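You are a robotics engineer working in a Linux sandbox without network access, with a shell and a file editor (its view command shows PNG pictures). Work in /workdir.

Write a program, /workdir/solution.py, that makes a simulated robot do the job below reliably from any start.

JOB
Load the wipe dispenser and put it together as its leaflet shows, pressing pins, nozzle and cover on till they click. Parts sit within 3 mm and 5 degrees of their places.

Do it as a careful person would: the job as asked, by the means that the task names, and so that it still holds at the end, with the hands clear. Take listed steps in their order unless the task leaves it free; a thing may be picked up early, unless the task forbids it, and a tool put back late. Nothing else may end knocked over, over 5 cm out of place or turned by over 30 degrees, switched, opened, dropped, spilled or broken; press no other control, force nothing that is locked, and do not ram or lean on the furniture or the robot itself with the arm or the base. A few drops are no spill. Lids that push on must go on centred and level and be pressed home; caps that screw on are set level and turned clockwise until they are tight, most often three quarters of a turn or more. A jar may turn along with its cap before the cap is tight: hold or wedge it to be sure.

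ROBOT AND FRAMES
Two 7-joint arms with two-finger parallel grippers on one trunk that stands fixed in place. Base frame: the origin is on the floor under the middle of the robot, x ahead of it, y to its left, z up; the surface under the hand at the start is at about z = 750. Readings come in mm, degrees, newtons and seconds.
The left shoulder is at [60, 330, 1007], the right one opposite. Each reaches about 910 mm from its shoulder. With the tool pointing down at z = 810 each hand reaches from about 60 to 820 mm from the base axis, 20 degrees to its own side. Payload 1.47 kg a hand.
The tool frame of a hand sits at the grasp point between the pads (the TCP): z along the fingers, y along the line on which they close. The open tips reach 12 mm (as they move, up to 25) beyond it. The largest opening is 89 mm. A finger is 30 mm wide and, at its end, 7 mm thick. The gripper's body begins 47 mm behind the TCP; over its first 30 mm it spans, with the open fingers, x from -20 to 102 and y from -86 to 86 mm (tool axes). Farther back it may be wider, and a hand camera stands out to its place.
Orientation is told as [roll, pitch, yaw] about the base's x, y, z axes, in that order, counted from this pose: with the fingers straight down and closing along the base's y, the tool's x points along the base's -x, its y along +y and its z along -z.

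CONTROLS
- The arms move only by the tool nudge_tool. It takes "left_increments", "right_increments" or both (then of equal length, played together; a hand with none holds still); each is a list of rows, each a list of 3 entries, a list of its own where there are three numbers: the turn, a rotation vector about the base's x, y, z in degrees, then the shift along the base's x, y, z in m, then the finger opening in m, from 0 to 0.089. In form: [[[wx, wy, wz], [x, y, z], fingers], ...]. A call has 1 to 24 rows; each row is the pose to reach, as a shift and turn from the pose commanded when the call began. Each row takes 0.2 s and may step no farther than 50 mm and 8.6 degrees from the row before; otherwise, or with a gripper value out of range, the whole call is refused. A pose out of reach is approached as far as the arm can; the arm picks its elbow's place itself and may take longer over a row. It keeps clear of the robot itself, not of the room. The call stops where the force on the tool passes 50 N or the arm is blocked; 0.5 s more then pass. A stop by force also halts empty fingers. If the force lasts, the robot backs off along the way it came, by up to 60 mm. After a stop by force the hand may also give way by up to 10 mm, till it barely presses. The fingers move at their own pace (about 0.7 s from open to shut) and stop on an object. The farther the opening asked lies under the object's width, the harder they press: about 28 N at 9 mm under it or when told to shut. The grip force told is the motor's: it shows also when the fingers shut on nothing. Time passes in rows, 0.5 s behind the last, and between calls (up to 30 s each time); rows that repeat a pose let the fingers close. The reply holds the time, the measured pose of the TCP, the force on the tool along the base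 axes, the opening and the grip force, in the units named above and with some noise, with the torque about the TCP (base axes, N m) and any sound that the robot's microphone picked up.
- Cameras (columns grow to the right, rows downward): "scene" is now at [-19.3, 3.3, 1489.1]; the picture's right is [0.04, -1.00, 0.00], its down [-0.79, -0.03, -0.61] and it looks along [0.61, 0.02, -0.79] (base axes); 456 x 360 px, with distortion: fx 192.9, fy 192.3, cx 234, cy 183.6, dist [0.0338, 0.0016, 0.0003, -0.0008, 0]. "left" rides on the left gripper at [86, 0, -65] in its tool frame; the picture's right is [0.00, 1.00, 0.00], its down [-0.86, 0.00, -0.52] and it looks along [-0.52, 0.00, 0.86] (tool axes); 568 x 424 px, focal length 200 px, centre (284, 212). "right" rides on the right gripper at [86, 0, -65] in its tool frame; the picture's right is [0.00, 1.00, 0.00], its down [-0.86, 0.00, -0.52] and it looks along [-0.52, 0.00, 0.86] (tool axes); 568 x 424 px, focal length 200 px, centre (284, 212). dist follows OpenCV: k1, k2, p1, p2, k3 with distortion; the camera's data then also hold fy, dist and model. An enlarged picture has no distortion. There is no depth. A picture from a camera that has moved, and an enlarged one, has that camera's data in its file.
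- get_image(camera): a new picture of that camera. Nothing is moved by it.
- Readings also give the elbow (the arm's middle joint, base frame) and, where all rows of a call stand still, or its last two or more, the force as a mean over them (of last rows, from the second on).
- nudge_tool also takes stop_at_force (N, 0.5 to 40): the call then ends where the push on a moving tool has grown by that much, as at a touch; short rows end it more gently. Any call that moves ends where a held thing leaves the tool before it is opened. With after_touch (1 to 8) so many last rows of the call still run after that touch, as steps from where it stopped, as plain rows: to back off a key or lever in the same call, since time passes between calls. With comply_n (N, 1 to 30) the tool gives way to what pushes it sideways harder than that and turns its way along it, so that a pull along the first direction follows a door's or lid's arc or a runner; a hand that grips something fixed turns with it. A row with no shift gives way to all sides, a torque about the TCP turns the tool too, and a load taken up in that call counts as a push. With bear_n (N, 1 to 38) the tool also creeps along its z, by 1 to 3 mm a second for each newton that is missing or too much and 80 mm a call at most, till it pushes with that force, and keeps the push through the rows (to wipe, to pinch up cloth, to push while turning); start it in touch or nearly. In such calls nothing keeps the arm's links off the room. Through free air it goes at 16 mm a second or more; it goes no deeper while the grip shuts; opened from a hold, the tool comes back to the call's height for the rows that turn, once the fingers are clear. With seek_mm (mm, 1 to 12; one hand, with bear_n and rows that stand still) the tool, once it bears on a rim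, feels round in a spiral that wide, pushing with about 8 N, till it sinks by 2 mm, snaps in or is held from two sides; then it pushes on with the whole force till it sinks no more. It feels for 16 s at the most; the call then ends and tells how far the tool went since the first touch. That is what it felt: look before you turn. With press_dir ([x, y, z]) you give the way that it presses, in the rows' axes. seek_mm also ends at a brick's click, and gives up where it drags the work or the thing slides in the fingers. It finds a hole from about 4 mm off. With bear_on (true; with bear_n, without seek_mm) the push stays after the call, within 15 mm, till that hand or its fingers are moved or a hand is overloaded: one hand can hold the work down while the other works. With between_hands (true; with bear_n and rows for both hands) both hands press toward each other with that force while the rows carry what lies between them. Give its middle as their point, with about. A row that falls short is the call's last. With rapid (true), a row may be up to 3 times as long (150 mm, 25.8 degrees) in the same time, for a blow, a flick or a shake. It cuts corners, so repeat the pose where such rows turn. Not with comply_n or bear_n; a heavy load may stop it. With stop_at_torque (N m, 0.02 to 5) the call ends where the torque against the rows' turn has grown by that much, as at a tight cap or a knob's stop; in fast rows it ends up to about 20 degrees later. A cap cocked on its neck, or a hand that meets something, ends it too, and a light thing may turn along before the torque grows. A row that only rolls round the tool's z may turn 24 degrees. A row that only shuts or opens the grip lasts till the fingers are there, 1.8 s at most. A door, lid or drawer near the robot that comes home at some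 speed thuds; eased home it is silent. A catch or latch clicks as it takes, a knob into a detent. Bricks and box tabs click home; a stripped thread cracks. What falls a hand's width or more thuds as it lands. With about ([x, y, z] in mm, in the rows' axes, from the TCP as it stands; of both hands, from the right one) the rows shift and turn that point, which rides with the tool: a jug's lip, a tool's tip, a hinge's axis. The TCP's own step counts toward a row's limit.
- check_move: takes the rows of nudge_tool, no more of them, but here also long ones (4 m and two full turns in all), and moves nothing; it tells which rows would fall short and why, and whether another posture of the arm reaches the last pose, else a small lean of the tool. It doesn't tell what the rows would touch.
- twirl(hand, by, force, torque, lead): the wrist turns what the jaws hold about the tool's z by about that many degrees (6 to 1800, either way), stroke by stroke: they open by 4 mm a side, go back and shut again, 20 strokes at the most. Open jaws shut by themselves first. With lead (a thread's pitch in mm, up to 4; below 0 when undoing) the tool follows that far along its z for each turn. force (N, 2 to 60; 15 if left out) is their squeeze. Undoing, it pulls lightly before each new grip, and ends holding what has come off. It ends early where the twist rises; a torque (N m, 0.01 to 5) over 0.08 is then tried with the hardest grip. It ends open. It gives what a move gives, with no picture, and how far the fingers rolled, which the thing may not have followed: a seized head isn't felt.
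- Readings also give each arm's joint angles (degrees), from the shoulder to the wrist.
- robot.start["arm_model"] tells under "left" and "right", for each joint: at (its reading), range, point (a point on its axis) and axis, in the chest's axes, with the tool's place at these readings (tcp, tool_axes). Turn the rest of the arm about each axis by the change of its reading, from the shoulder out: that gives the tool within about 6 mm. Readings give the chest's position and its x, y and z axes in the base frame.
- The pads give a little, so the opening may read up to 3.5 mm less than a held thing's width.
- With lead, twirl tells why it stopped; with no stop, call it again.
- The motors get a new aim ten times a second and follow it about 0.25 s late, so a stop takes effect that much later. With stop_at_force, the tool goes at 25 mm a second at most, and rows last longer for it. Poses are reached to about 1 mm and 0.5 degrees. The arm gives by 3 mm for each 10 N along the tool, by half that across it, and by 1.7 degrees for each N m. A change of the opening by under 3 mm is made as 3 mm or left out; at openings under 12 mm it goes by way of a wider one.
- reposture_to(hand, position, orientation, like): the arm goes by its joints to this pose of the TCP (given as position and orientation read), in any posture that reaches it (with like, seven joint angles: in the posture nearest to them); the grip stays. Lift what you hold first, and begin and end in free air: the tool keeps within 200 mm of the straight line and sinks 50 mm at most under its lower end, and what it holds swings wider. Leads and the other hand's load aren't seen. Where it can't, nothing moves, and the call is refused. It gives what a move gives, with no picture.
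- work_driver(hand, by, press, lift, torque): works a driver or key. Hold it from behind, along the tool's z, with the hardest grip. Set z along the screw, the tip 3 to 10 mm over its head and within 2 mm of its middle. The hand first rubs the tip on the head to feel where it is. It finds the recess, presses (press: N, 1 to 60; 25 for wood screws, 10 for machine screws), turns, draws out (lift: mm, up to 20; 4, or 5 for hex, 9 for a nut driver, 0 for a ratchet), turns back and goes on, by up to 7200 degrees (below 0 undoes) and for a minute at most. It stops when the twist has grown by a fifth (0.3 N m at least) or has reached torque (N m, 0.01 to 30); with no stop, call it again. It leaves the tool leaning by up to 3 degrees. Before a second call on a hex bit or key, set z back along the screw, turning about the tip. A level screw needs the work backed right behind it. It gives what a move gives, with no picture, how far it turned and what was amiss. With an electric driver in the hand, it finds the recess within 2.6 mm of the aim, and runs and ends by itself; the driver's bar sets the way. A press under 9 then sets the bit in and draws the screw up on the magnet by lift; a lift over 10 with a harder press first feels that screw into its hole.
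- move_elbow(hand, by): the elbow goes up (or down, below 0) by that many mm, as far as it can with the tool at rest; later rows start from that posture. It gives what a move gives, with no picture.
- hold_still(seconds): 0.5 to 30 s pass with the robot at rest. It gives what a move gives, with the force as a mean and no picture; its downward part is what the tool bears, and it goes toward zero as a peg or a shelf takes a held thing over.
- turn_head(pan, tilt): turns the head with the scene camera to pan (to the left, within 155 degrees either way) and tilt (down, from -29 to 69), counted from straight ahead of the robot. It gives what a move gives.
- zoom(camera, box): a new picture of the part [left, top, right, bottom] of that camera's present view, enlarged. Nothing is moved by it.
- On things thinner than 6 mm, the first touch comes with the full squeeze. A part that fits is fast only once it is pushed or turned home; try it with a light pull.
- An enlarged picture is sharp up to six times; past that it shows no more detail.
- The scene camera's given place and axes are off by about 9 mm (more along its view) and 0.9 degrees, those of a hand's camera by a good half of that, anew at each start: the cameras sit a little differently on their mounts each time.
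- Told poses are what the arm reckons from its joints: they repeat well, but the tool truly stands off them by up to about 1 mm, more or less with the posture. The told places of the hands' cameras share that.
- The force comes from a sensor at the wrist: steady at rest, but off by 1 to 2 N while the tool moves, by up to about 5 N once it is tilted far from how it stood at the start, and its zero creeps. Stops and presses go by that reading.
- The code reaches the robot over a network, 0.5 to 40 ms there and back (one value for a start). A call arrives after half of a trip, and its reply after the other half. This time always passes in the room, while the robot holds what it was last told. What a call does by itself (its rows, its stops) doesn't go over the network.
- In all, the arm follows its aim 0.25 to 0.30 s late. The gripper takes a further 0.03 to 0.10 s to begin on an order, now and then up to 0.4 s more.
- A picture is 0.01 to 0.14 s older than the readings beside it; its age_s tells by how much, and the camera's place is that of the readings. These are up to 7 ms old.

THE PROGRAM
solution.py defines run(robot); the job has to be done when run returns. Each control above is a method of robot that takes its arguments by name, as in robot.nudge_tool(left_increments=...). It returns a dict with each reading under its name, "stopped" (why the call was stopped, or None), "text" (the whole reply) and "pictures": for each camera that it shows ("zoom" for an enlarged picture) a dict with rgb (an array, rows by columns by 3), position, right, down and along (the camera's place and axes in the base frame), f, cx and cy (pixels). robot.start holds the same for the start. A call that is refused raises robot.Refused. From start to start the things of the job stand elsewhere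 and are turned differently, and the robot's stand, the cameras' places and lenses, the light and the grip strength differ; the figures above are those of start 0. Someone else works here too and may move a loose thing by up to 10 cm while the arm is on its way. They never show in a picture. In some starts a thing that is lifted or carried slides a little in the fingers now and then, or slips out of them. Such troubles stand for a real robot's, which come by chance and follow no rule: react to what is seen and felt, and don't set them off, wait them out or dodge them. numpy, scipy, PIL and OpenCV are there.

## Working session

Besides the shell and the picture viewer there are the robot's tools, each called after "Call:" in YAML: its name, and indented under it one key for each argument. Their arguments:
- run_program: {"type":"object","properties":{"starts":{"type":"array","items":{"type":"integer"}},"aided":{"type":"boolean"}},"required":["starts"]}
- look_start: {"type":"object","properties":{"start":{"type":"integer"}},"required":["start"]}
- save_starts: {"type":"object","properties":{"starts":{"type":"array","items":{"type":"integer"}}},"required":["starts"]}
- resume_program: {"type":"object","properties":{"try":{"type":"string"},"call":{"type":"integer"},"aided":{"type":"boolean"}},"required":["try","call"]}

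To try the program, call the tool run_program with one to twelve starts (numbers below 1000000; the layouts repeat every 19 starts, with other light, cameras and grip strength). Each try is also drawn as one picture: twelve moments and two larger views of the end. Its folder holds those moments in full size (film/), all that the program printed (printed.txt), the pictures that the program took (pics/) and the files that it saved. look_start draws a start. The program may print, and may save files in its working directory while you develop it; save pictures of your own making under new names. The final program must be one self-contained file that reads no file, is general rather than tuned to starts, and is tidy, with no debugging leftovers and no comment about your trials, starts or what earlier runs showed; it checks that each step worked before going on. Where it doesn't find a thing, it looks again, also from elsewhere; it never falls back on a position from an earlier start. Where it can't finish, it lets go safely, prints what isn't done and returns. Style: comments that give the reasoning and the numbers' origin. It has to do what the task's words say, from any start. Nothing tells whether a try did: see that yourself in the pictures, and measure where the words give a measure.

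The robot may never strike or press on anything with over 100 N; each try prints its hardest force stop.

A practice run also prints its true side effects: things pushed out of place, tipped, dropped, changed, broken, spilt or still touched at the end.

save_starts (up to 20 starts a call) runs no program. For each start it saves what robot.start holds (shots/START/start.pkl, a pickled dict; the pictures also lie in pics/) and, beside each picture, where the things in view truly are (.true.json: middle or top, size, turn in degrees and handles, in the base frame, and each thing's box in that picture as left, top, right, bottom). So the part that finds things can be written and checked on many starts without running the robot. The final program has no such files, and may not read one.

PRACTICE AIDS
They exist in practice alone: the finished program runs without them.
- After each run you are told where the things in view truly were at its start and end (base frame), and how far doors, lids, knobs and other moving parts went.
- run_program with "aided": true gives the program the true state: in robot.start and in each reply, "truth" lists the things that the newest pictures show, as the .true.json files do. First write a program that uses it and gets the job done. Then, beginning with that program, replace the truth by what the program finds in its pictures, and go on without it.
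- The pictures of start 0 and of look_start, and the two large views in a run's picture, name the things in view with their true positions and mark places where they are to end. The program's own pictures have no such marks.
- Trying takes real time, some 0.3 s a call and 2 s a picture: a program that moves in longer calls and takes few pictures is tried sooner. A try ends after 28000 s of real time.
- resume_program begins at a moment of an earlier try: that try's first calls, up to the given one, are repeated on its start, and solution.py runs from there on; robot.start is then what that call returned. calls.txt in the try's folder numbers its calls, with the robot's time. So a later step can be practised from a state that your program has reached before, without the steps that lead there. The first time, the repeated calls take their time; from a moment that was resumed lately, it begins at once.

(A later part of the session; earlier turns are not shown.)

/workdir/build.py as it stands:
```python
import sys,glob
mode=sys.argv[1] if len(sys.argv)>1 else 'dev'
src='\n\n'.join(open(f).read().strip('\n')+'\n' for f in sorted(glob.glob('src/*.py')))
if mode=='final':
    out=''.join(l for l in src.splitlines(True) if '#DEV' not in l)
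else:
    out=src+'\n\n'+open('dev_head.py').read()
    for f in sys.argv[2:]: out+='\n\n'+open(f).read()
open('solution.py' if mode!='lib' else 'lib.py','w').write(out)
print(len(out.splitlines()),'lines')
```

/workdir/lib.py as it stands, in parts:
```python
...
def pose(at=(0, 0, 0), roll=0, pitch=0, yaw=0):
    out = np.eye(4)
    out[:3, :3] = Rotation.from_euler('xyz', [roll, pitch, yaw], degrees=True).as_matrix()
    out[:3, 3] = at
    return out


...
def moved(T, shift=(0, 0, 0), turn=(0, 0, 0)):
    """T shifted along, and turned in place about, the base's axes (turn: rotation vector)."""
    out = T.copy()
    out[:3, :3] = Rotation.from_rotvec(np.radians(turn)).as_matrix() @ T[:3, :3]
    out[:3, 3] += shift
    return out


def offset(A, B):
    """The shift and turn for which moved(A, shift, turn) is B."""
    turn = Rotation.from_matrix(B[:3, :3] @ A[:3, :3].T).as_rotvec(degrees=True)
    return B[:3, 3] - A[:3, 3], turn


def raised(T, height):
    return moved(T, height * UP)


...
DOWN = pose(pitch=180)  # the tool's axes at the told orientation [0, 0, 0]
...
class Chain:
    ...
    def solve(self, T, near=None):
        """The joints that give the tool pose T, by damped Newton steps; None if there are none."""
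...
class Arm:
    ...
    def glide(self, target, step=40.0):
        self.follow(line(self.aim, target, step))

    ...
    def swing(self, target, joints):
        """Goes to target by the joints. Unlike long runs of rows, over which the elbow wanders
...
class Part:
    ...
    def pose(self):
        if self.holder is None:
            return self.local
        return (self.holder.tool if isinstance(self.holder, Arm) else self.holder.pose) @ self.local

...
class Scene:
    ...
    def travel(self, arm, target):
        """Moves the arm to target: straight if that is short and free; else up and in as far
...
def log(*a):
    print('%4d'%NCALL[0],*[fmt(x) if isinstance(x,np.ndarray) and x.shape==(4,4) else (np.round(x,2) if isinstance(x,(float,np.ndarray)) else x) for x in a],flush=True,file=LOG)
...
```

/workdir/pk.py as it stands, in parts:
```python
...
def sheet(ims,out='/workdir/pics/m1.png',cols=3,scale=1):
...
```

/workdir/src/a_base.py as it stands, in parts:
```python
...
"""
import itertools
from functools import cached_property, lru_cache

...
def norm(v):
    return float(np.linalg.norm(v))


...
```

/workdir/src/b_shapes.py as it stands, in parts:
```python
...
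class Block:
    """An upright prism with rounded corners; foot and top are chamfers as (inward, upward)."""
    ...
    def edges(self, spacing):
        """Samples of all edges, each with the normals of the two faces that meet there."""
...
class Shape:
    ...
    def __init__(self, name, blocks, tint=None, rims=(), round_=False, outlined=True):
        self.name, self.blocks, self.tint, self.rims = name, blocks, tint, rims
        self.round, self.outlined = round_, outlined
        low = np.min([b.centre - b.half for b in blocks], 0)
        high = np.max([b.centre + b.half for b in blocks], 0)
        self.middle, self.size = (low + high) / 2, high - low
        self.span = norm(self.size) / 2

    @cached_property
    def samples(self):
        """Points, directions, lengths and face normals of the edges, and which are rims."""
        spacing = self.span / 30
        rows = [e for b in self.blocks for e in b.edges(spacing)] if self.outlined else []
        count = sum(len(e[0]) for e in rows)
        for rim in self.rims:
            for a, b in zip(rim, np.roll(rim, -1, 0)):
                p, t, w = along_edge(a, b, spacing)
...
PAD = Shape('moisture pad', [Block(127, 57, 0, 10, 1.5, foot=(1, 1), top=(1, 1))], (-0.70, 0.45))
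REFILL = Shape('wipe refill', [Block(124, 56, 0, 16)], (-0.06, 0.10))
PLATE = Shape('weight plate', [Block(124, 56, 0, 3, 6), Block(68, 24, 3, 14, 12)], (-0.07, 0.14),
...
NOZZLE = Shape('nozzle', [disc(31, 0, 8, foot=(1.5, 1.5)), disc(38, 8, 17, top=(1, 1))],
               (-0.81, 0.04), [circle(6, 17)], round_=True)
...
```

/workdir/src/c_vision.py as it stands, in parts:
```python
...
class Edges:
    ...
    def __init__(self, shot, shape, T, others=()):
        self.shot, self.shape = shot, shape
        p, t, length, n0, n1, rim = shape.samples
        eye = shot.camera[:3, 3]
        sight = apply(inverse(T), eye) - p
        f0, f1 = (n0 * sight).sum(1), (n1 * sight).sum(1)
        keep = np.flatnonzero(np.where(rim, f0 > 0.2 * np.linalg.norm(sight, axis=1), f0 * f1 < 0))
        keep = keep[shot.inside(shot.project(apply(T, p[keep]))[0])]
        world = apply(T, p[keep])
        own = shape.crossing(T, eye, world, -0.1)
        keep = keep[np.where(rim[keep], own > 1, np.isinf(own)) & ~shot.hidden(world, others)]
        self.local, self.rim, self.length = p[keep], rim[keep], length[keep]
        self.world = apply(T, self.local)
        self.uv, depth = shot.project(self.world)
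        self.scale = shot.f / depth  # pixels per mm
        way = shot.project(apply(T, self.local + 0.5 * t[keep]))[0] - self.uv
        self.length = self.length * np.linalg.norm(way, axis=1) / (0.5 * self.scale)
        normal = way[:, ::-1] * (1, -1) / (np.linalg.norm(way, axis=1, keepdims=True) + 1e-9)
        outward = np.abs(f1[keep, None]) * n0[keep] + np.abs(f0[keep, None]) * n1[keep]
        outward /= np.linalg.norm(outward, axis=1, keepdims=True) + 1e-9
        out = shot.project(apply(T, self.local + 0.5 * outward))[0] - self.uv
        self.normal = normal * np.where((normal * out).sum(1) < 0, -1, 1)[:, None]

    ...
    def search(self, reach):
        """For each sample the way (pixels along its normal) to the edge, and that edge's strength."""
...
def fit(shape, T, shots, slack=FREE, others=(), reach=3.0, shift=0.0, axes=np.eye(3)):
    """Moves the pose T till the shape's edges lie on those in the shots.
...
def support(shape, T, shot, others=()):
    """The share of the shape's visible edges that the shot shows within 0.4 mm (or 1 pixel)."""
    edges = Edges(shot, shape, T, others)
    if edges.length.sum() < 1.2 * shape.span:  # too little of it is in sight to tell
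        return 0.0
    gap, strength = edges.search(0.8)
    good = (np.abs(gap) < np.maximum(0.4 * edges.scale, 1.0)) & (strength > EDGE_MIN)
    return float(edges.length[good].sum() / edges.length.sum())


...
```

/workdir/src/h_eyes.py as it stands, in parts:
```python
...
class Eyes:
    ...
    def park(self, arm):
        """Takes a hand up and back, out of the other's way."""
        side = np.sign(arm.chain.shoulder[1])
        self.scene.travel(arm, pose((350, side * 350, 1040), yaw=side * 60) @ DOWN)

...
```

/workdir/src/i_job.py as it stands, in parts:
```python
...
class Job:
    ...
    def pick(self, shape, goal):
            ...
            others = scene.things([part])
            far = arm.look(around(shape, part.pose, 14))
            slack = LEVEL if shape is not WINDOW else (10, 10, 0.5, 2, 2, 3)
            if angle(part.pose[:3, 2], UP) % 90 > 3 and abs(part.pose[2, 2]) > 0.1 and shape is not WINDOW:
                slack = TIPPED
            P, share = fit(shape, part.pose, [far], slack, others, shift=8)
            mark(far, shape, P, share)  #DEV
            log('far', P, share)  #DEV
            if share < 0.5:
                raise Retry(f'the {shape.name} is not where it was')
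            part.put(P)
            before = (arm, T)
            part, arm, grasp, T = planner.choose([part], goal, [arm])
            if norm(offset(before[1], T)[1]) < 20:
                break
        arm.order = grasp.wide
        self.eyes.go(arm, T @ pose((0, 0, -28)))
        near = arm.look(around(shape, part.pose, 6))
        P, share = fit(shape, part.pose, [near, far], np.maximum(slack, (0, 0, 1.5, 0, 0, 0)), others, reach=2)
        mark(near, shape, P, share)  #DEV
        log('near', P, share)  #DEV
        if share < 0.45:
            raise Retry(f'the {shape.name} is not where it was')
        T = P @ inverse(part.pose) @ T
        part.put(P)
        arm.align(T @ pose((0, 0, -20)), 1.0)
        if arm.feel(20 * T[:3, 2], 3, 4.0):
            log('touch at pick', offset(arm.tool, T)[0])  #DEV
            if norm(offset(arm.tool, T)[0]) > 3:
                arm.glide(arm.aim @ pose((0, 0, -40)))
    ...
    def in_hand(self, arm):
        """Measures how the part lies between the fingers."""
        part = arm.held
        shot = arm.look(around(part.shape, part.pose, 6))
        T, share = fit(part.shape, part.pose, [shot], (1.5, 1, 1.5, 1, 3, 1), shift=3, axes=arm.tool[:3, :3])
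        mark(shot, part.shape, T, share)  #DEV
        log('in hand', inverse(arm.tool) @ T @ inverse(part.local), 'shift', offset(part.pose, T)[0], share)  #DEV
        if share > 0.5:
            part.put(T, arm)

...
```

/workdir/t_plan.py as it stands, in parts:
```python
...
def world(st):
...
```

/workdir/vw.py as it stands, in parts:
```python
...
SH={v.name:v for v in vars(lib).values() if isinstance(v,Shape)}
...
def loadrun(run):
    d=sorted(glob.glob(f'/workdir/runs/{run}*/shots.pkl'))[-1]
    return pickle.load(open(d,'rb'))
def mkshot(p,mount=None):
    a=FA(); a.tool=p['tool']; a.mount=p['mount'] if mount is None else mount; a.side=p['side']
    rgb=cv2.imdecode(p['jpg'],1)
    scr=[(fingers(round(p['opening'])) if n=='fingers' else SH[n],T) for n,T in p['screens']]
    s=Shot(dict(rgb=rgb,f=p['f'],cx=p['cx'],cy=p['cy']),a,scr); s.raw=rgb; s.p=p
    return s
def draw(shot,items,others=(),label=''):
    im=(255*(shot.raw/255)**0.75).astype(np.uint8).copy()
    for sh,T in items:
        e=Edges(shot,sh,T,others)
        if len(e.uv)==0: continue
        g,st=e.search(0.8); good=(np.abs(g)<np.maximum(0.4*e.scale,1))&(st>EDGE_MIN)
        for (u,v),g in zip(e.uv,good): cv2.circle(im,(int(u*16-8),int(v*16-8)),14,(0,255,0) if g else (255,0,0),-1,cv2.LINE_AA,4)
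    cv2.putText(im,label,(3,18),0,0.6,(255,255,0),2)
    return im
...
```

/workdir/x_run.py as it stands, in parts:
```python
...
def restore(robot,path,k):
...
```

View /workdir/runs/014_start3/film.png

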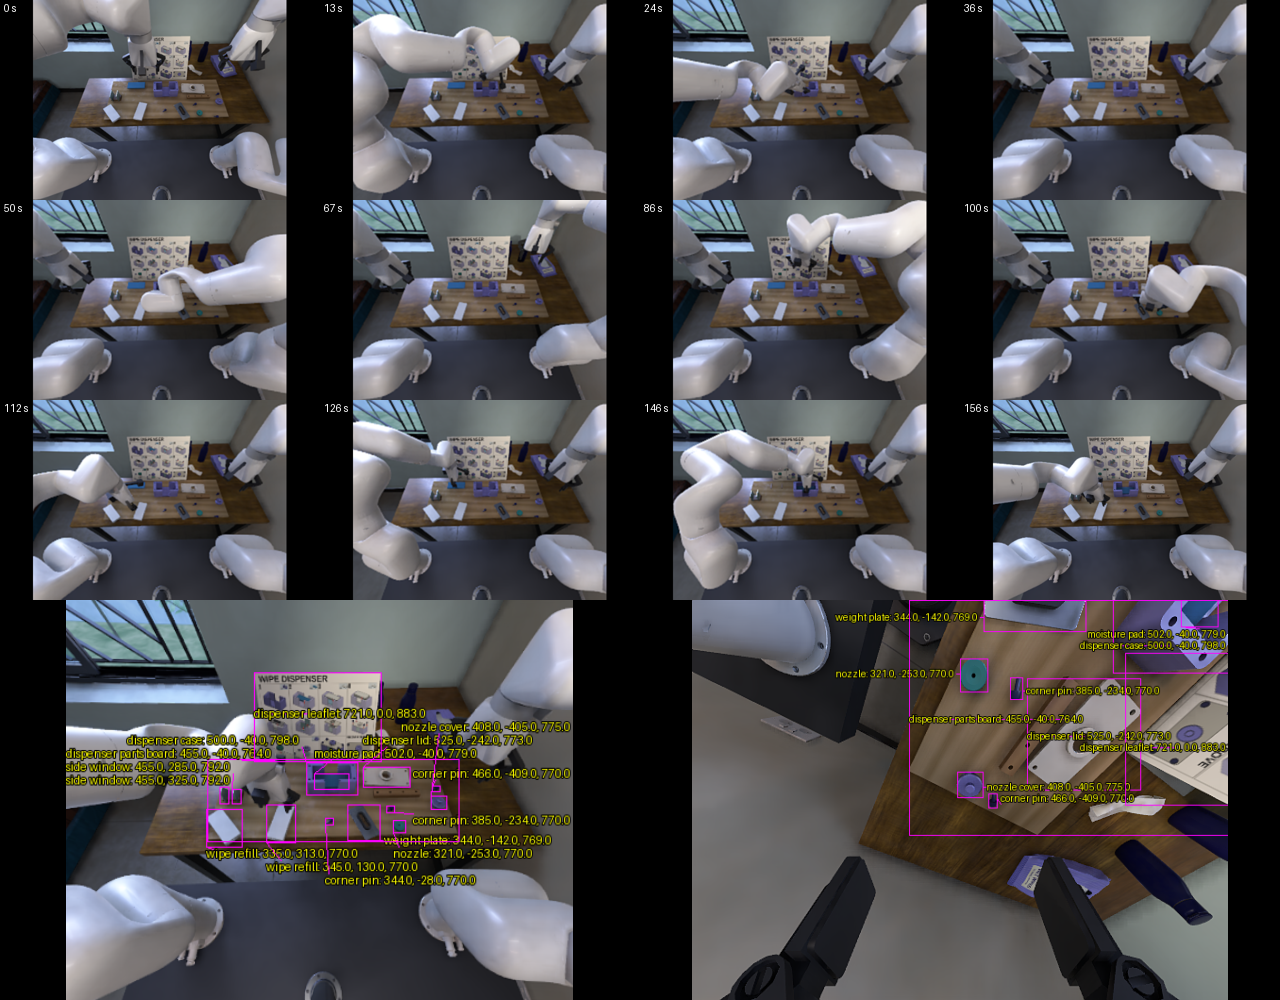

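```bash
cd /workdir; python3 - <<'E'
from vw import *
D=loadrun('014')['shots']
for p in D:
    if p['truth']:
        print(p['call'],p['side'][0],[(x['centre'],x['yaw']) for x in p['truth'] if x['name']=='corner pin' and x['centre'][0]<330])
E
grep -i -n 'thud\|sound\|heard' runs/014_start3/log.txt | cut -c1-300; sed -n '44,95p' runs/014_start3/calls.txt | cut -c1-60 | awk 'NR%4==0'; sed -n '40,75p' runs/014_start3/log.txt | cut -c1-130
```

```text
7 l [([295.0, -355.0, 770.0], 85.0)]
8 l [([295.0, -355.0, 770.0], 85.0)]
11 l [([295.0, -355.0, 770.0], 85.0)]
14 l [([295.0, -355.0, 770.0], 85.0)]
17 l [([295.0, -355.0, 770.0], 85.0)]
20 l [([295.0, -355.0, 770.0], 85.0)]
23 l [([295.0, -355.0, 770.0], 85.0)]
26 l [([295.0, -355.0, 770.0], 85.0)]
31 r [([295.0, -355.0, 770.0], 85.0)]
34 r [([295.0, -355.0, 770.0], 85.0)]
37 r [([295.0, -355.0, 770.0], 85.0)]
40 r [([295.0, -355.0, 770.0], 85.0)]
43 r [([295.0, -355.0, 770.0], 85.0)]
46 r [([295.0, -355.0, 770.0], 85.0)]
47 r [([295.0, -355.0, 770.0], 85.0)]
48 r [([295.0, -355.0, 770.0], 85.0)]
49 r [([295.0, -355.0, 770.0], 85.0)]
50 r [([295.0, -355.0, 770.0], 85.0)]
51 r [([295.0, -355.0, 770.0], 85.0)]
56 l [([295.0, -355.0, 770.0], 85.0)]
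57 l [([295.0, -355.0, 770.0], 85.0)]
58 l [([295.0, -355.0, 770.0], 85.0)]
63 r [([295.0, -355.0, 770.0], 85.0)]
66 r [([295.0, -355.0, 770.0], 85.0)]
69 r [([295.0, -355.0, 770.0], 85.0)]
72 r [([295.0, -355.0, 770.0], 85.0)]
75 r [([295.0, -355.0, 770.0], 85.0)]
78 r [([295.0, -355.0, 770.0], 85.0)]
83 l [([295.0, -355.0, 770.0], 85.0)]
86 l [([295.0, -355.0, 770.0], 85.0)]
89 l [([295.0, -355.0, 770.0], 85.0)]
90 l [([295.0, -355.0, 770.0], 85.0)]
92 l [([295.0, -355.0, 770.0], 85.0)]
93 l [([295.0, -355.0, 770.0], 85.0)]
95 l [([295.0, -355.0, 770.0], 85.0)]
97 l [([295.0, -355.0, 770.0], 85.0)]
105 l [([219.0, -434.0, 13.0], -44.0)]
106 l [([219.0, -434.0, 13.0], -44.0)]
113 l [([219.0, -434.0, 13.0], -44.0)]
114 l [([219.0, -434.0, 13.0], -44.0)]
117 l [([219.0, -434.0, 13.0], -44.0)]
82: 101      . l 6  [559.8 175.6 833.1 | 0.1 -0.0 89.8] F [-0.35  0.16 -0.03] w 53.2 6.7 q [22, 20, -5, 115, 2, 46, -75]  heard: thud
47 62.5 s zoom
51 67.2 s zoom
55 74.2 s nudge_tool
59 77.4 s reposture_to
63 82.5 s zoom
67 91.3 s reposture_to
71 95.6 s nudge_tool
75 100.8 s zoom
79 107.9 s reposture_to
83 112.8 s zoom
87 119.0 s reposture_to
91 122.5 s nudge_tool
95 125.0 s zoom
  50 found corner pin [380.3 -221.3 770.2 | -173.3 90.0 125.5] 1.0
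  51 found corner pin [336.6 -16.3 770.2 | -169.6 90.0 139.6] 0.97
  51 found weight plate [343.9 -142.1 762.2 | -0.0 0.0 23.5] 0.9
  52      . r 0 reposture [350.0 -350.3 1040.0 | -0.0 -0.0 -60.1] F [-0.1 -0.1  0.4] w 88.8 0.0 q [-2, -37, -1, 138, -1, 80, -123]
  53      . r 3  [349.9 -350.3 1040.1 | 0.0 -0.0 -60.0] F [-0.11  0.08  0.45] w 88.8 0.1 q [-2, -37, -1, 138, -1, 80, -123] 
  54      . l 0 reposture [499.1 189.3 1050.4 | 0.0 12.0 24.9] F [-0.4 -0.1  0.1] w 88.8 0.1 q [11, 4, 3, 97, 7, 88, -142] 
  55      . l 3  [499.1 189.8 1050.8 | -0.1 11.9 25.0] F [-0.31  0.31  0.02] w 88.8 0.0 q [11, 4, 3, 97, 7, 88, -142] 
  57 found moisture pad [560.0 174.6 769.7 | -0.1 -0.0 -90.1] 0.98
  57 found wipe refill [345.4 130.1 762.0 | -0.0 -0.0 -14.1] 1.0
  59      . l 0 reposture [350.7 349.1 1040.0 | 0.1 0.1 60.1] F [-0.4  0.1  0. ] w 88.8 0.0 q [-2, -37, -1, 138, -1, 80, -123] 
  60      . l 3  [349.8 350.4 1039.7 | 0.1 0.2 60.1] F [-0.4   0.08  0.16] w 88.8 0.0 q [-2, -37, -2, 138, -1, 80, -123] 
  61      . r 0 reposture [345.0 -109.5 980.6 | 0.3 11.7 -90.0] F [-0.5  0.3  0.1] w 88.8 0.0 q [32, -27, 0, 142, 12, 59, -63] 
  62      . r 3  [345.3 -109.9 980.7 | 0.3 11.8 -90.0] F [-0.38  0.25  0.22] w 88.8 0.0 q [32, -27, 0, 143, 12, 59, -64] 
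  64      . r 0 reposture [519.0 -15.8 981.2 | 0.0 12.0 160.1] F [ 0.2  0.  -0.2] w 88.8 0.0 q [36, 11, 3, 103, -12, 60, 64] 
  65      . r 3  [518.7 -15.9 981.2 | -0.1 12.0 160.2] F [ 0.18 -0.03 -0.06] w 88.8 0.2 q [36, 11, 3, 103, -12, 60, 64] 
  67      . r 0 reposture [309.4 -411.2 951.0 | 0.0 11.9 -120.0] F [-0.2  0.1  0. ] w 88.8 0.1 q [-28, -44, 0, 157, 13, 67, -93] 
  68      . r 3  [309.5 -411.0 951.0 | 0.0 11.9 -120.0] F [-0.22  0.17  0.04] w 88.8 0.1 q [-28, -44, 0, 157, 13, 67, -93] 
  70      . r 0 reposture [509.2 -411.3 950.5 | -0.2 11.9 -120.0] F [-0.3  0.1 -0.3] w 88.8 0.1 q [-17, -4, 1, 125, 14, 56, -83] 
  71      . r 3  [508.8 -411.3 951.0 | 0.0 11.9 -120.0] F [-0.23  0.28 -0.01] w 88.8 0.1 q [-17, -4, 1, 125, 14, 56, -83] 
  73      . r 0 reposture [278.3 -145.7 950.2 | 0.0 12.0 160.0] F [0.1 0.1 0.2] w 88.8 0.2 q [46, -42, 2, 156, -11, 61, 72] 
  74      . r 3  [278.5 -145.7 950.3 | 0.0 12.0 160.0] F [0.14 0.09 0.15] w 88.8 0.1 q [46, -42, 2, 156, -11, 61, 72] 
  76      . r 0 reposture [509.8 -231.3 950.2 | 0.0 12.0 -120.0] F [-0.3  0.2 -0.1] w 88.8 0.0 q [11, -6, -2, 128, 12, 50, -58] 
  77      . r 3  [509.4 -231.0 950.4 | 0.0 12.0 -120.0] F [-0.24  0.27 -0.02] w 88.8 0.1 q [11, -6, -2, 129, 12, 50, -58] 
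  79      . r 0 reposture [350.0 -350.0 1039.5 | 0.2 0.2 -60.1] F [-0.1  0.3  0.5] w 88.8 0.1 q [-2, -38, -2, 138, -1, 80, -123] 
  80      . r 3  [350.0 -350.1 1039.7 | 0.2 0.1 -60.2] F [-0.07  0.21  0.32] w 88.8 0.2 q [-2, -38, -2, 138, -1, 80, -123] 
  81      . l 0 reposture [309.7 151.4 950.5 | 0.1 12.0 119.9] F [-0.3  0.5  0.1] w 88.8 0.2 q [32, -41, 0, 158, 7, 53, -32] 
  82      . l 3  [309.9 151.6 950.8 | 0.1 12.0 119.9] F [-0.2   0.37  0.25] w 88.8 0.1 q [32, -41, 0, 158, 7, 53, -32] 
  84      . l 0 reposture [509.1 151.0 951.1 | 0.1 12.0 119.9] F [ 0.   0.2 -0.1] w 88.8 0.1 q [19, -2, 0, 125, 11, 49, -48] 
  85      . l 3  [509.9 151.0 951.2 | 0.2 12.0 119.9] F [-0.06  0.16  0.15] w 88.8 0.0 q [19, -2, 0, 125, 11, 49, -48] 
  87      . l 0 reposture [338.8 281.4 963.1 | -0.2 -4.5 120.0] F [-0.1  0.1 -0.1] w 88.8 0.0 q [14, -35, -1, 148, -4, 70, -46] 
  88      . l 3  [339.1 281.1 963.3 | -0.1 -4.7 120.0] F [-0.18  0.02  0.03] w 88.8 0.1 q [14, -35, -1, 148, -4, 70, -45] 
  91      . l 7  [510.3 331.6 951.0 | -0.1 11.7 120.2] F [ 0.4   0.12 -0.01] w 88.8 0.1 q [13, -6, -17, 128, 11, 53, -70] 
  93 STATE 0
  93 pick moisture pad left [560.1 174.6 793.9 | 0.1 0.0 89.9] 57 73 True
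  94      . l 7  [560.3 173.8 894.0 | 0.4 0.1 90.0] F [ 0.07 -0.25  0.06] w 72.8 0.1 q [23, 15, -6, 111, 2, 55, -74] 
  95 far [560.3 175.2 769.1 | -0.2 -0.1 -90.1] 1.0
```

```bash
cd /workdir; python3 build.py lib; python3 - <<'E'
from vw import *
D=loadrun('014')['shots']
ims=[]
for p in D:
    if p['call'] in (56,58,89,90,95,97,105,114,117):
        s=mkshot(p); ims.append(draw(s,[(SH[n],T) for n,T,q in p['marks'][-1:]],label='%d %s'%(p['call'],[round(q,2) for _,_,q in p['marks']])))
sheet(ims,cols=3,scale=1)
E
```

```text
1450 lines
```

View /workdir/pics/m1.png

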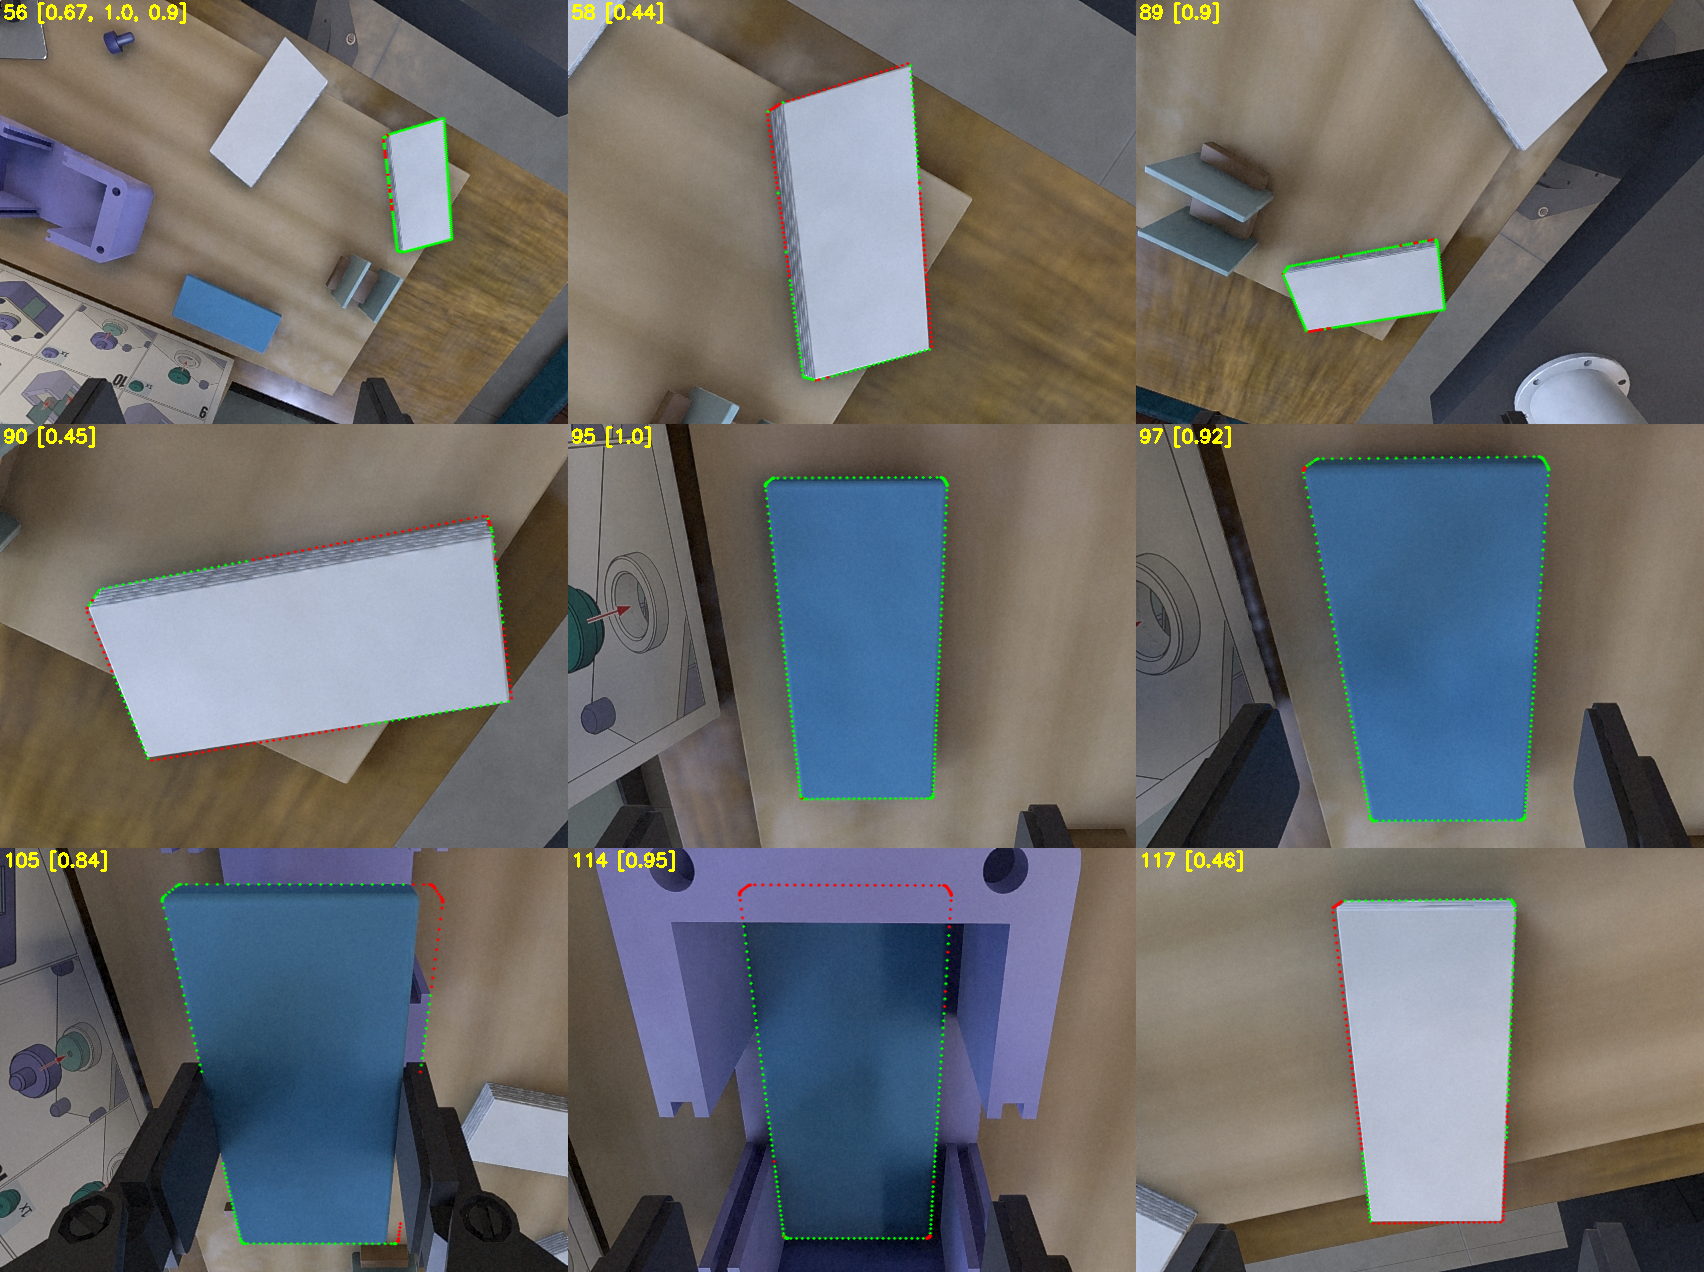

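```bash
cd /workdir; python3 - <<'E'
p='src/b_shapes.py'; s=open(p).read()
s=s.replace("[Block(124, 56, 0, 16)]","[Block(123, 55, 0, 16)]")
s=s.replace("""        self.span = norm(self.size) / 2

""","""        self.span = norm(self.size) / 2
        self.strain = np.eye(3)

    def squashed(self, direction, share):
        \"\"\"The shape as it looks when pressed to that share of its width along a direction.\"\"\"
        shape = copy.copy(self)
        shape.strain = np.eye(3) - (1 - share) * np.outer(direction, direction)
        return shape

""")
open(p,'w').write(s)
p='src/a_base.py'; s=open(p).read()
s=s.replace("import itertools\n","import copy\nimport itertools\n")
open(p,'w').write(s)
p='src/c_vision.py'; s=open(p).read()
s=s.replace("self.local, self.rim, self.length = p[keep], rim[keep], length[keep]","self.local, self.rim, self.length = p[keep] @ shape.strain, rim[keep], length[keep]")
s=s.replace("within 0.4 mm (or 1 pixel)","within 0.5 mm (or 1 pixel)").replace("np.maximum(0.4 * edges.scale, 1.0)","np.maximum(0.5 * edges.scale, 1.0)").replace("edges.search(0.8)","edges.search(0.9)")
open(p,'w').write(s)
p='src/i_job.py'; s=open(p).read()
s=s.replace("""        T, share = fit(part.shape, part.pose, [shot], (1.5, 1, 1.5, 1, 3, 1), shift=3, axes=arm.tool[:3, :3])
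""","""        shape = part.shape
        if shape in (PAD, NOZZLE):
            shape = shape.squashed(part.local[1, :3], arm.opening / shape.size[1])
        T, share = fit(shape, part.pose, [shot], (1.5, 1, 1.5, 1, 3, 1), shift=3, axes=arm.tool[:3, :3])
""")
s=s.replace("if share < 0.5:\n                raise","if share < 0.3:\n                raise").replace("if share < 0.45:","if share < 0.3:")
open(p,'w').write(s)
E
sed -i 's/0.4\*e.scale/0.5*e.scale/; s/e.search(0.8)/e.search(0.9)/' vw.py; python3 build.py dev x_run.py
```

```text
1502 lines
```

Call:
run_program:
  starts: [7]
  aided: true

```text
start 7: the program ran to its end; ended at 148 s after 105 calls; force stops 0; side effects: none; picture: runs/015_start7/film.png
truly, at the start (base frame, mm): moisture pad middle [560.0, 225.0, 775.0], turned -90.0 degrees; wipe refill middle [478.0, 178.0, 770.0], turned 102.0 degrees; wipe refill middle [340.0, 296.0, 770.0], turned 66.0 degrees; weight plate middle [353.0, 41.0, 769.0], turned -132.0 degrees; side window middle [455.0, 376.0, 792.0], turned 0.0 degrees; side window middle [455.0, 336.0, 792.0], turned 0.0 degrees; dispenser lid middle [550.0, -215.0, 773.0], turned -90.0 degrees; corner pin middle [463.0, -372.0, 770.0], turned 60.0 degrees; corner pin middle [335.0, -268.0, 770.0], turned -142.0 degrees; corner pin middle [375.0, -89.0, 770.0], turned 131.0 degrees; corner pin middle [315.0, -227.0, 770.0], turned 102.0 degrees; nozzle middle [390.0, -168.0, 770.0], turned 45.0 degrees; nozzle cover middle [404.0, -372.0, 775.0], turned -7.0 degrees; dispenser case middle [500.0, 10.0, 798.0], turned -90.0 degrees; dispenser parts board middle [455.0, 10.0, 764.0], turned -90.0 degrees; dispenser leaflet middle [721.0, 50.0, 883.0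], turned -90.0 degrees
truly, at the end (base frame, mm): moisture pad middle [500.0, 9.0, 779.0], turned -90.0 degrees; wipe refill middle [501.0, 9.0, 792.0], turned 90.0 degrees; wipe refill middle [340.0, 296.0, 770.0], turned 66.0 degrees; weight plate middle [353.0, 41.0, 769.0], turned -132.0 degrees; side window middle [455.0, 375.0, 792.0], turned 0.0 degrees; side window middle [455.0, 335.0, 792.0], turned 0.0 degrees; dispenser lid middle [550.0, -215.0, 773.0], turned -90.0 degrees; corner pin middle [465.0, -373.0, 770.0], turned -29.0 degrees; corner pin middle [336.0, -269.0, 770.0], turned -53.0 degrees; corner pin middle [373.0, -90.0, 770.0], turned -139.0 degrees; corner pin middle [312.0, -227.0, 770.0], turned -168.0 degrees; nozzle middle [390.0, -168.0, 770.0], turned 45.0 degrees; nozzle cover middle [404.0, -372.0, 775.0], turned -7.0 degrees; dispenser parts board middle [455.0, 10.0, 764.0], turned -90.0 degrees; dispenser case middle [500.0, 10.0, 798.0], turned -90.0 degrees
truly, parts that move: navy bottle lid turns from 0 (shut) to 150 (open) degrees: -0 at the start, -0 to -0 on the way, -0 at the end
CRASH
```

```bash
cd /workdir; cat > lg.sh <<'E'
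#!/bin/bash
# lg.sh RUN [from to] : log without the move trace
f=$(ls -d /workdir/runs/$1*/log.txt | tail -1)
if [ -n "$2" ]; then awk -v a=$2 -v b=${3:-99999} '$1+0>=a && $1+0<=b || $1+0==0' $f | cut -c1-${W:-170}; else grep -v '     \. ' $f | cut -c1-${W:-150}; fi
E
chmod +x lg.sh; ./lg.sh 015 | grep -v found
```

```text
  26 calibrated left 6 [500.0 9.9 762.1 | 0.0 0.0 -90.2] 0.15 [-3.8 -1.3 -5.9 | 0.1 -0.3 -0.1]
  43 calibrated right 5 [500.5 10.6 761.2 | 0.0 0.0 -89.5] 0.25 [-1.2 -5.0 -5.7 | 0.0 0.3 -0.6]
  57 STATE 0
  57 pick moisture pad left [560.7 226.0 795.6 | 0.2 -10.0 89.8] 57 73 True
  60 far [560.4 225.4 768.9 | -0.1 -0.0 -90.1] 1.0
  62 near [560.2 225.4 769.2 | -0.2 -0.1 -90.1] 1.0
  65 gripped 53.1 7.9 [-0.76 -0.25 -0.52]
  70 in hand [0.3 -0.2 0.3 | 0.0 0.0 0.2] shift [ 0.18 -0.24 -0.3 ] 1.0
  71 track [500.1 10.0 762.0 | -0.0 -0.0 -90.2] 1.0
  73 aligned [-0.28 -0.09  0.03]
  75 lowered moisture pad True [ 0.08 -0.28 -0.43] [0.7 0.1 0.3]
  78 track [500.3 10.3 761.9 | -0.0 -0.1 -90.1] 0.99
  79 check [0.1 -0.0 11.0 | -0.3 -0.4 -179.8] 0.95 seat [0.0 -0.0 12.0 | 0.0 0.0 180.0]
  79 STATE 1
  79 pick wipe refill left [478.2 178.2 787.7 | -0.0 -0.0 -77.8] 56 72 True
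  82 far [478.1 178.3 762.2 | -0.0 -0.0 -77.6] 1.0
  84 near [478.0 178.1 762.0 | -0.1 0.0 -77.6] 1.0
  87 gripped 55.9 14.0 [ 0.14 -0.38 -0.8 ]
  92 in hand [-0.3 -0.1 0.7 | 0.0 0.1 -0.2] shift [-0.11 -0.29 -0.66] 0.99
  93 track [500.3 9.9 762.3 | 0.0 0.1 -90.2] 1.0
  95 aligned [ 0.02 -0.01 -0.2 ]
  97 lowered wipe refill False [ 0.77 -0.44 -0.5 ] [ 0.2 -0.4  1.5]
 100 track [500.0 10.0 762.2 | 0.0 0.0 -90.2] 0.98
 101 check [0.3 1.0 21.5 | 0.1 -0.5 -0.3] 1.0 seat [-0.0 0.0 22.0 | 0.0 0.0 -0.0]
 101 STATE 2
 101 pick wipe refill right [328.3 268.9 787.7 | -0.0 0.0 -114.1] 56 72 False
Traceback (most recent call last):
  File "solution.py", line 1499, in run
    save(job,k); job.step(shape,seat)
                 ~~~~~~~~^^^^^^^^^^^^
  File "solution.py", line 1430, in step
    arm, grasp = self.pick(shape, goal)
                 ~~~~~~~~~^^^^^^^^^^^^^
  File "solution.py", line 1298, in pick
    self.eyes.go(arm, T @ pose((0, 0, -HOVER)))
    ~~~~~~~~~~~~^^^^^^^^^^^^^^^^^^^^^^^^^^^^^^^
  File "solution.py", line 1155, in go
    self.scene.travel(arm, T)
    ~~~~~~~~~~~~~~~~~^^^^^^^^
  File "solution.py", line 848, in travel
    arm.glide(target)
    ~~~~~~~~~^^^^^^^^
  File "solution.py", line 659, in glide
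    self.follow(line(self.aim, target, step))
    ~~~~~~~~~~~^^^^^^^^^^^^^^^^^^^^^^^^^^^^^^
  File "solution.py", line 655, in follow
    raise Retry(f'the {self.side} arm fell short by {norm(shift):.0f} mm')
<run_path>.Retry: the right arm fell short by 79 mm
 105 real 136.52
```

```bash
cd /workdir; ./lg.sh 015 101 105 | grep '     \. '; tail -3 runs/015_start7/calls.txt | cut -c1-400; ./lg.sh 015 84 99 | grep '     \. '
```

```text
 102      . l 0 reposture [350.0 350.5 1040.3 | 0.0 0.1 60.0] F [ 0.7 -0.7  0. ] w 63.7 0.0 q [-2, -37, -2, 138, -1, 80, -123] 
 103      . l 3  [350.1 350.5 1040.5 | 0.0 0.1 60.1] F [ 0.52 -0.48  0.13] w 63.7 0.0 q [-2, -37, -2, 138, -1, 80, -123] 
 104      . r 0 reposture [238.2 68.5 1040.2 | 0.2 -0.1 -114.0] F [ 0.  -0.5 -0.1] w 88.8 0.2 q [63, -8, 3, 114, 0, 74, 0] 
 105      . r 9  [301.7 209.8 933.0 | 0.2 -0.1 -114.1] F [-0.3  0.   0.1] w 72.0 0.0 q [62, 25, 4, 89, -2, 66, 1] 
103 142.0 s nudge_tool
104 145.9 s reposture_to
105 147.8 s nudge_tool
  85      . l 3  [477.8 178.3 808.4 | 0.0 -0.1 -77.4] F [ 0.33 -0.2  -0.56] w 72.0 0.0 q [19, 10, 1, 134, 0, 36, 123] 
  86      . l 7 {'stop_at_force': 4.0} [478.1 178.5 787.7 | 0.0 -0.1 -77.4] F [ 0.5 -0.2  0. ] w 72.0 0.1 q [19, 13, 1, 134, 0, 33, 123] 
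  87      . l 4  [477.9 178.5 788.7 | -0.0 -0.1 -77.8] F [ 0.5  -0.29  0.81] w 55.9 14.0 q [19, 13, 1, 134, 0, 33, 122] 
  88      . l 6  [478.3 178.3 828.0 | -0.0 -0.1 -77.7] F [ 0.51 -0.13 -0.62] w 55.9 13.8 q [19, 8, 1, 133, 0, 39, 122] 
  89      . l 4  [478.0 178.6 900.2 | -0.0 -0.1 -77.7] F [ 0.02 -0.18 -0.36] w 55.9 13.7 q [19, 0, 1, 129, 0, 51, 122] 
  90      . l 0 reposture [500.3 -30.2 900.1 | 0.0 -0.0 -90.0] F [ 0.3  0.1 -0.7] w 55.9 13.7 q [39, 22, 0, 99, 0, 59, 129] 
  91      . l 3  [500.7 -29.2 894.2 | -0.1 -0.1 -90.1] F [ 0.64 -0.27 -0.68] w 55.9 13.6 q [39, 23, 0, 100, 0, 58, 129] 
  94      . l 4  [499.8 10.3 870.6 | -0.1 -0.1 -90.1] F [ 0.4   0.04 -0.68] w 55.9 13.5 q [36, 20, -1, 108, 0, 52, 126] 
  95      . l 3  [500.4 10.1 865.1 | -0.1 -0.1 -90.6] F [ 0.4  -0.54 -0.83] w 55.9 13.3 q [36, 20, 0, 108, 0, 52, 125] 
  96      . l 22 {'stop_at_force': 3.0} [500.5 9.9 820.7 | -0.1 -0.1 -90.6] F [ 0.3 -0.2 -0.6] w 55.9 13.5 q [36, 25, -1, 110, 0, 46, 125] 
  97      . l 6 {'stop_at_force': 3.0} [501.2 9.7 810.4 | 0.0 -0.1 -90.6] F [ 0.2 -0.4  1.5] w 55.9 13.3 q [36, 26, -1, 110, 0, 44, 125] 
  98      . l 4  [500.5 9.9 808.9 | 0.0 -0.1 -90.6] F [ 0.35 -0.24  0.1 ] w 63.7 0.0 q [36, 26, -1, 110, 0, 44, 125] 
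  99      . l 7  [500.6 10.3 878.9 | 0.0 -0.1 -90.6] F [ 0.48 -0.44  0.05] w 63.7 0.1 q [37, 19, -1, 107, 0, 54, 125] 
```

```bash
cd /workdir; python3 build.py lib >/dev/null; cat > t1.py <<'E'
from t_plan import *
sc,case=world(7); a=sc.arms[0]; ch=a.chain
for z in (788,888):
  for d in (220,250,280,310,350,400):
    T=pose(ch.shoulder*(1,1,0)+(d,0,z),yaw=90)@DOWN; q=ch.solve(T)
    print(z,d,None if q is None else q.round().astype(int).tolist(),end='; ')
  print()
E
python3 t1.py; cat > x_t.py <<'E'
def run(robot):
    job=restore(robot,'/workdir/runs/015_start7',2); L,R=job.arms; sc=job.scene
    try:
        job.eyes.park(L)
        def chk(a,T,tag):
            sh,tu=offset(a.aim,T); r=robot.check_move(**{a.side+'_increments':[[tu.tolist(),(sh/1000).tolist(),0.08]]}); log(tag,T@DOWN,a.chain.solve(T),r['text'][:330].replace('\n',' '))
        T=pose((330,60,900),yaw=-114)@DOWN; sc.travel(R,T)
        for x,y in ((330,150),(330,200),(330,270),(420,270)): chk(R,pose((x,y,800),yaw=-114)@DOWN,'R')
        job.eyes.park(R)
        sc.travel(L,pose((400,300,900),yaw=66)@DOWN)
        for x,y in ((340,296),(300,296),(270,330)):
            T=pose((x,y,890),yaw=66)@DOWN; chk(L,raised(T,-60),'L'); L.swing(T,L.chain.solve(T)); L.glide(raised(T,-60),10); L.glide(moved(L.aim,(3,3,0),(3,0,0))); L.glide(T)
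    except Exception: traceback.print_exc(file=LOG); print('CRASH')
E
python3 build.py dev x_run.py x_t.py
```

```text
788 220 [0, -30, 0, 179, 0, 31, -90]; 788 250 [0, -21, 0, 173, 0, 28, -90]; 788 280 [0, -14, 0, 167, 0, 27, -90]; 788 310 [0, -8, 0, 161, 0, 27, -90]; 788 350 [0, -1, 0, 154, 0, 28, -90]; 788 400 [0, 6, 0, 143, 0, 30, -90]; 
888 220 [0, -51, 0, 170, 0, 61, -90]; 888 250 [0, -41, 0, 165, 0, 56, -90]; 888 280 [0, -33, 0, 160, 0, 53, -90]; 888 310 [0, -26, 0, 155, 0, 50, -90]; 888 350 [0, -17, 0, 148, 0, 49, -90]; 888 400 [0, -7, 0, 139, 0, 48, -90]; 
1517 lines
```

Call:
resume_program:
  try: "015_start7"
  call: 101

```text
start 7: the program ran to its end; ended at 170 s after 27 calls; force stops 0; side effects: none; picture: runs/016_start7/film.png
truly, at the start (base frame, mm): moisture pad middle [560.0, 225.0, 775.0], turned -90.0 degrees; wipe refill middle [478.0, 178.0, 770.0], turned 102.0 degrees; wipe refill middle [340.0, 296.0, 770.0], turned 66.0 degrees; weight plate middle [353.0, 41.0, 769.0], turned -132.0 degrees; side window middle [455.0, 376.0, 792.0], turned 0.0 degrees; side window middle [455.0, 336.0, 792.0], turned 0.0 degrees; dispenser lid middle [550.0, -215.0, 773.0], turned -90.0 degrees; corner pin middle [463.0, -372.0, 770.0], turned 60.0 degrees; corner pin middle [335.0, -268.0, 770.0], turned -142.0 degrees; corner pin middle [375.0, -89.0, 770.0], turned 131.0 degrees; corner pin middle [315.0, -227.0, 770.0], turned 102.0 degrees; nozzle middle [390.0, -168.0, 770.0], turned 45.0 degrees; nozzle cover middle [404.0, -372.0, 775.0], turned -7.0 degrees; dispenser case middle [500.0, 10.0, 798.0], turned -90.0 degrees; dispenser parts board middle [455.0, 10.0, 764.0], turned -90.0 degrees; dispenser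 leaflet middle [721.0, 50.0, 883.0], turned -90.0 degrees
truly, at the end (base frame, mm): moisture pad middle [500.0, 9.0, 779.0], turned -90.0 degrees; wipe refill middle [501.0, 9.0, 792.0], turned 90.0 degrees; wipe refill middle [340.0, 296.0, 770.0], turned 66.0 degrees; weight plate middle [353.0, 41.0, 769.0], turned -132.0 degrees; side window middle [455.0, 375.0, 792.0], turned 0.0 degrees; side window middle [455.0, 335.0, 792.0], turned 0.0 degrees; dispenser lid middle [550.0, -215.0, 773.0], turned -90.0 degrees; corner pin middle [465.0, -373.0, 770.0], turned -29.0 degrees; corner pin middle [336.0, -269.0, 770.0], turned -53.0 degrees; corner pin middle [373.0, -90.0, 770.0], turned -139.0 degrees; corner pin middle [312.0, -227.0, 770.0], turned -168.0 degrees; nozzle middle [390.0, -168.0, 770.0], turned 45.0 degrees; nozzle cover middle [404.0, -372.0, 775.0], turned -7.0 degrees; dispenser parts board middle [455.0, 10.0, 764.0], turned -90.0 degrees; dispenser case middle [500.0, 10.0, 798.0], turned -90.0 degrees
truly, parts that move: navy bottle lid turns from 0 (shut) to 150 (open) degrees: -0 at the start, -0 to -0 on the way, -0 at the end
```

```bash
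cd /workdir; W=420 ./lg.sh 016 0
```

```text
 103      . l 0 reposture [349.9 349.9 1039.9 | 0.0 0.3 59.8] F [ 0.3 -0.8 -0.2] w 63.7 0.0 q [-2, -37, -2, 138, -1, 80, -123] 
 104      . l 3  [349.9 349.9 1040.4 | 0.0 0.2 59.9] F [ 0.39 -0.59 -0.12] w 63.7 0.2 q [-2, -37, -2, 138, -1, 80, -123] 
 105      . r 0 reposture [330.1 60.0 899.6 | -0.1 0.2 -113.9] F [ 0.   0.  -0.2] w 88.8 0.0 q [46, 5, 10, 122, -1, 52, -10] 
 106      . r 3  [330.0 60.0 899.6 | -0.1 0.2 -113.9] F [ 0.   -0.25 -0.13] w 88.8 0.0 q [46, 5, 10, 122, -1, 52, -10] 
 106 R [330.0 150.0 800.0 | 0.0 -0.0 -114.0] [ 60.65  27.74   0.   108.73   0.    43.53  -5.36] every row is in reach
 106 R [330.0 200.0 800.0 | 0.0 -0.0 -114.0] [63.01 35.12  0.   96.5   0.   48.38 -3.  ] every row is in reach
 106 R [330.0 270.0 800.0 | 0.0 -0.0 -114.0] [65.78 47.56  0.   75.01  0.   57.43 -0.23] every row is in reach
 106 R [420.0 270.0 800.0 | 0.0 -0.0 -114.0] [59.04 59.29  0.   54.05  0.   66.66 -6.97] every row is in reach
 107      . r 0 reposture [349.1 -350.5 1039.8 | 0.3 -0.0 -59.9] F [ 0.  -0.2  0.1] w 88.8 0.2 q [-2, -38, -2, 138, -1, 80, -123] 
 108      . r 3  [349.6 -350.2 1040.0 | 0.2 -0.0 -59.9] F [-0.11 -0.04  0.03] w 88.8 0.1 q [-2, -38, -2, 138, -1, 80, -123] 
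 109      . l 6  [399.6 299.8 900.1 | 0.1 -0.2 66.0] F [ 0.69 -0.13 -0.58] w 63.7 0.1 q [1, -20, 4, 149, 2, 51, -110] 
 109 L [340.0 296.0 830.0 | 0.0 -0.0 66.0] [   6.88  -23.34    0.    164.86    0.     38.48 -107.11] every row is in reach
 110      . l 0 reposture [339.9 295.6 890.0 | 0.0 -0.3 66.1] F [ 0.4 -0.3 -0.3] w 63.7 0.1 q [7, -33, 0, 160, 0, 53, -107] 
 111      . l 8  [339.8 295.8 830.2 | 0.1 -0.2 66.1] F [ 0.3  -0.39 -0.3 ] w 63.7 0.1 q [7, -23, 0, 165, 0, 39, -107] 
 112      . l 3  [343.1 298.9 830.3 | 1.3 -2.7 66.0] F [ 0.14 -0.3  -0.25] w 63.7 0.0 q [6, -22, 2, 164, -3, 39, -104] 
 113      . l 4  [339.8 296.1 889.8 | -0.2 -0.1 66.1] F [ 0.15 -0.32  0.13] w 63.7 0.0 q [7, -33, 0, 160, 0, 53, -107] 
 113 L [300.0 296.0 830.0 | 0.0 -0.0 66.0] [   8.02  -34.2     0.    172.04    0.     42.16 -105.97] every row is in reach
 114      . l 0 reposture [299.6 296.0 890.3 | -0.3 -0.2 66.1] F [ 0.3 -0.4  0.4] w 63.7 0.1 q [8, -44, 0, 166, 0, 57, -106] 
 115      . l 8  [299.9 296.3 829.8 | -0.2 -0.1 66.1] F [ 0.4  -0.31 -0.15] w 63.7 0.2 q [8, -34, 0, 172, 0, 42, -106] 
 116      . l 3  [303.2 298.2 830.2 | 1.0 -2.6 66.1] F [ 0.29 -0.28 -0.41] w 63.7 0.0 q [7, -33, 2, 171, -2, 42, -103] 
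 117      . l 4  [299.5 295.7 890.0 | 0.2 -0.3 66.1] F [-0.24 -0.13  0.19] w 63.7 0.0 q [9, -44, 0, 166, -1, 58, -105] 
 117 L [270.0 330.0 830.0 | 0.0 -0.0 66.0] [-5.0000e-02 -4.5350e+01  0.0000e+00  1.7768e+02  0.0000e+00  4.7670e+01
 118      . l 0 reposture [269.7 329.7 889.4 | -0.2 0.2 66.0] F [ 0.4 -0.4 -0.3] w 63.7 0.2 q [0, -54, -1, 171, 0, 63, -114] 
 119      . l 8  [269.9 329.7 830.1 | 0.0 0.2 66.0] F [ 0.64 -0.25 -0.46] w 63.7 0.1 q [1, -45, -1, 178, -1, 48, -113] 
 120      . l 3  [273.3 333.4 830.1 | 1.5 -2.8 65.9] F [ 0.51 -0.41 -0.35] w 63.7 0.0 q [0, -44, 2, 177, -3, 47, -110] 
 121      . l 4  [269.5 330.1 889.6 | 0.0 -0.3 66.0] F [-0.29 -0.26 -0.07] w 63.7 0.1 q [1, -55, -1, 171, -1, 63, -113] 
```

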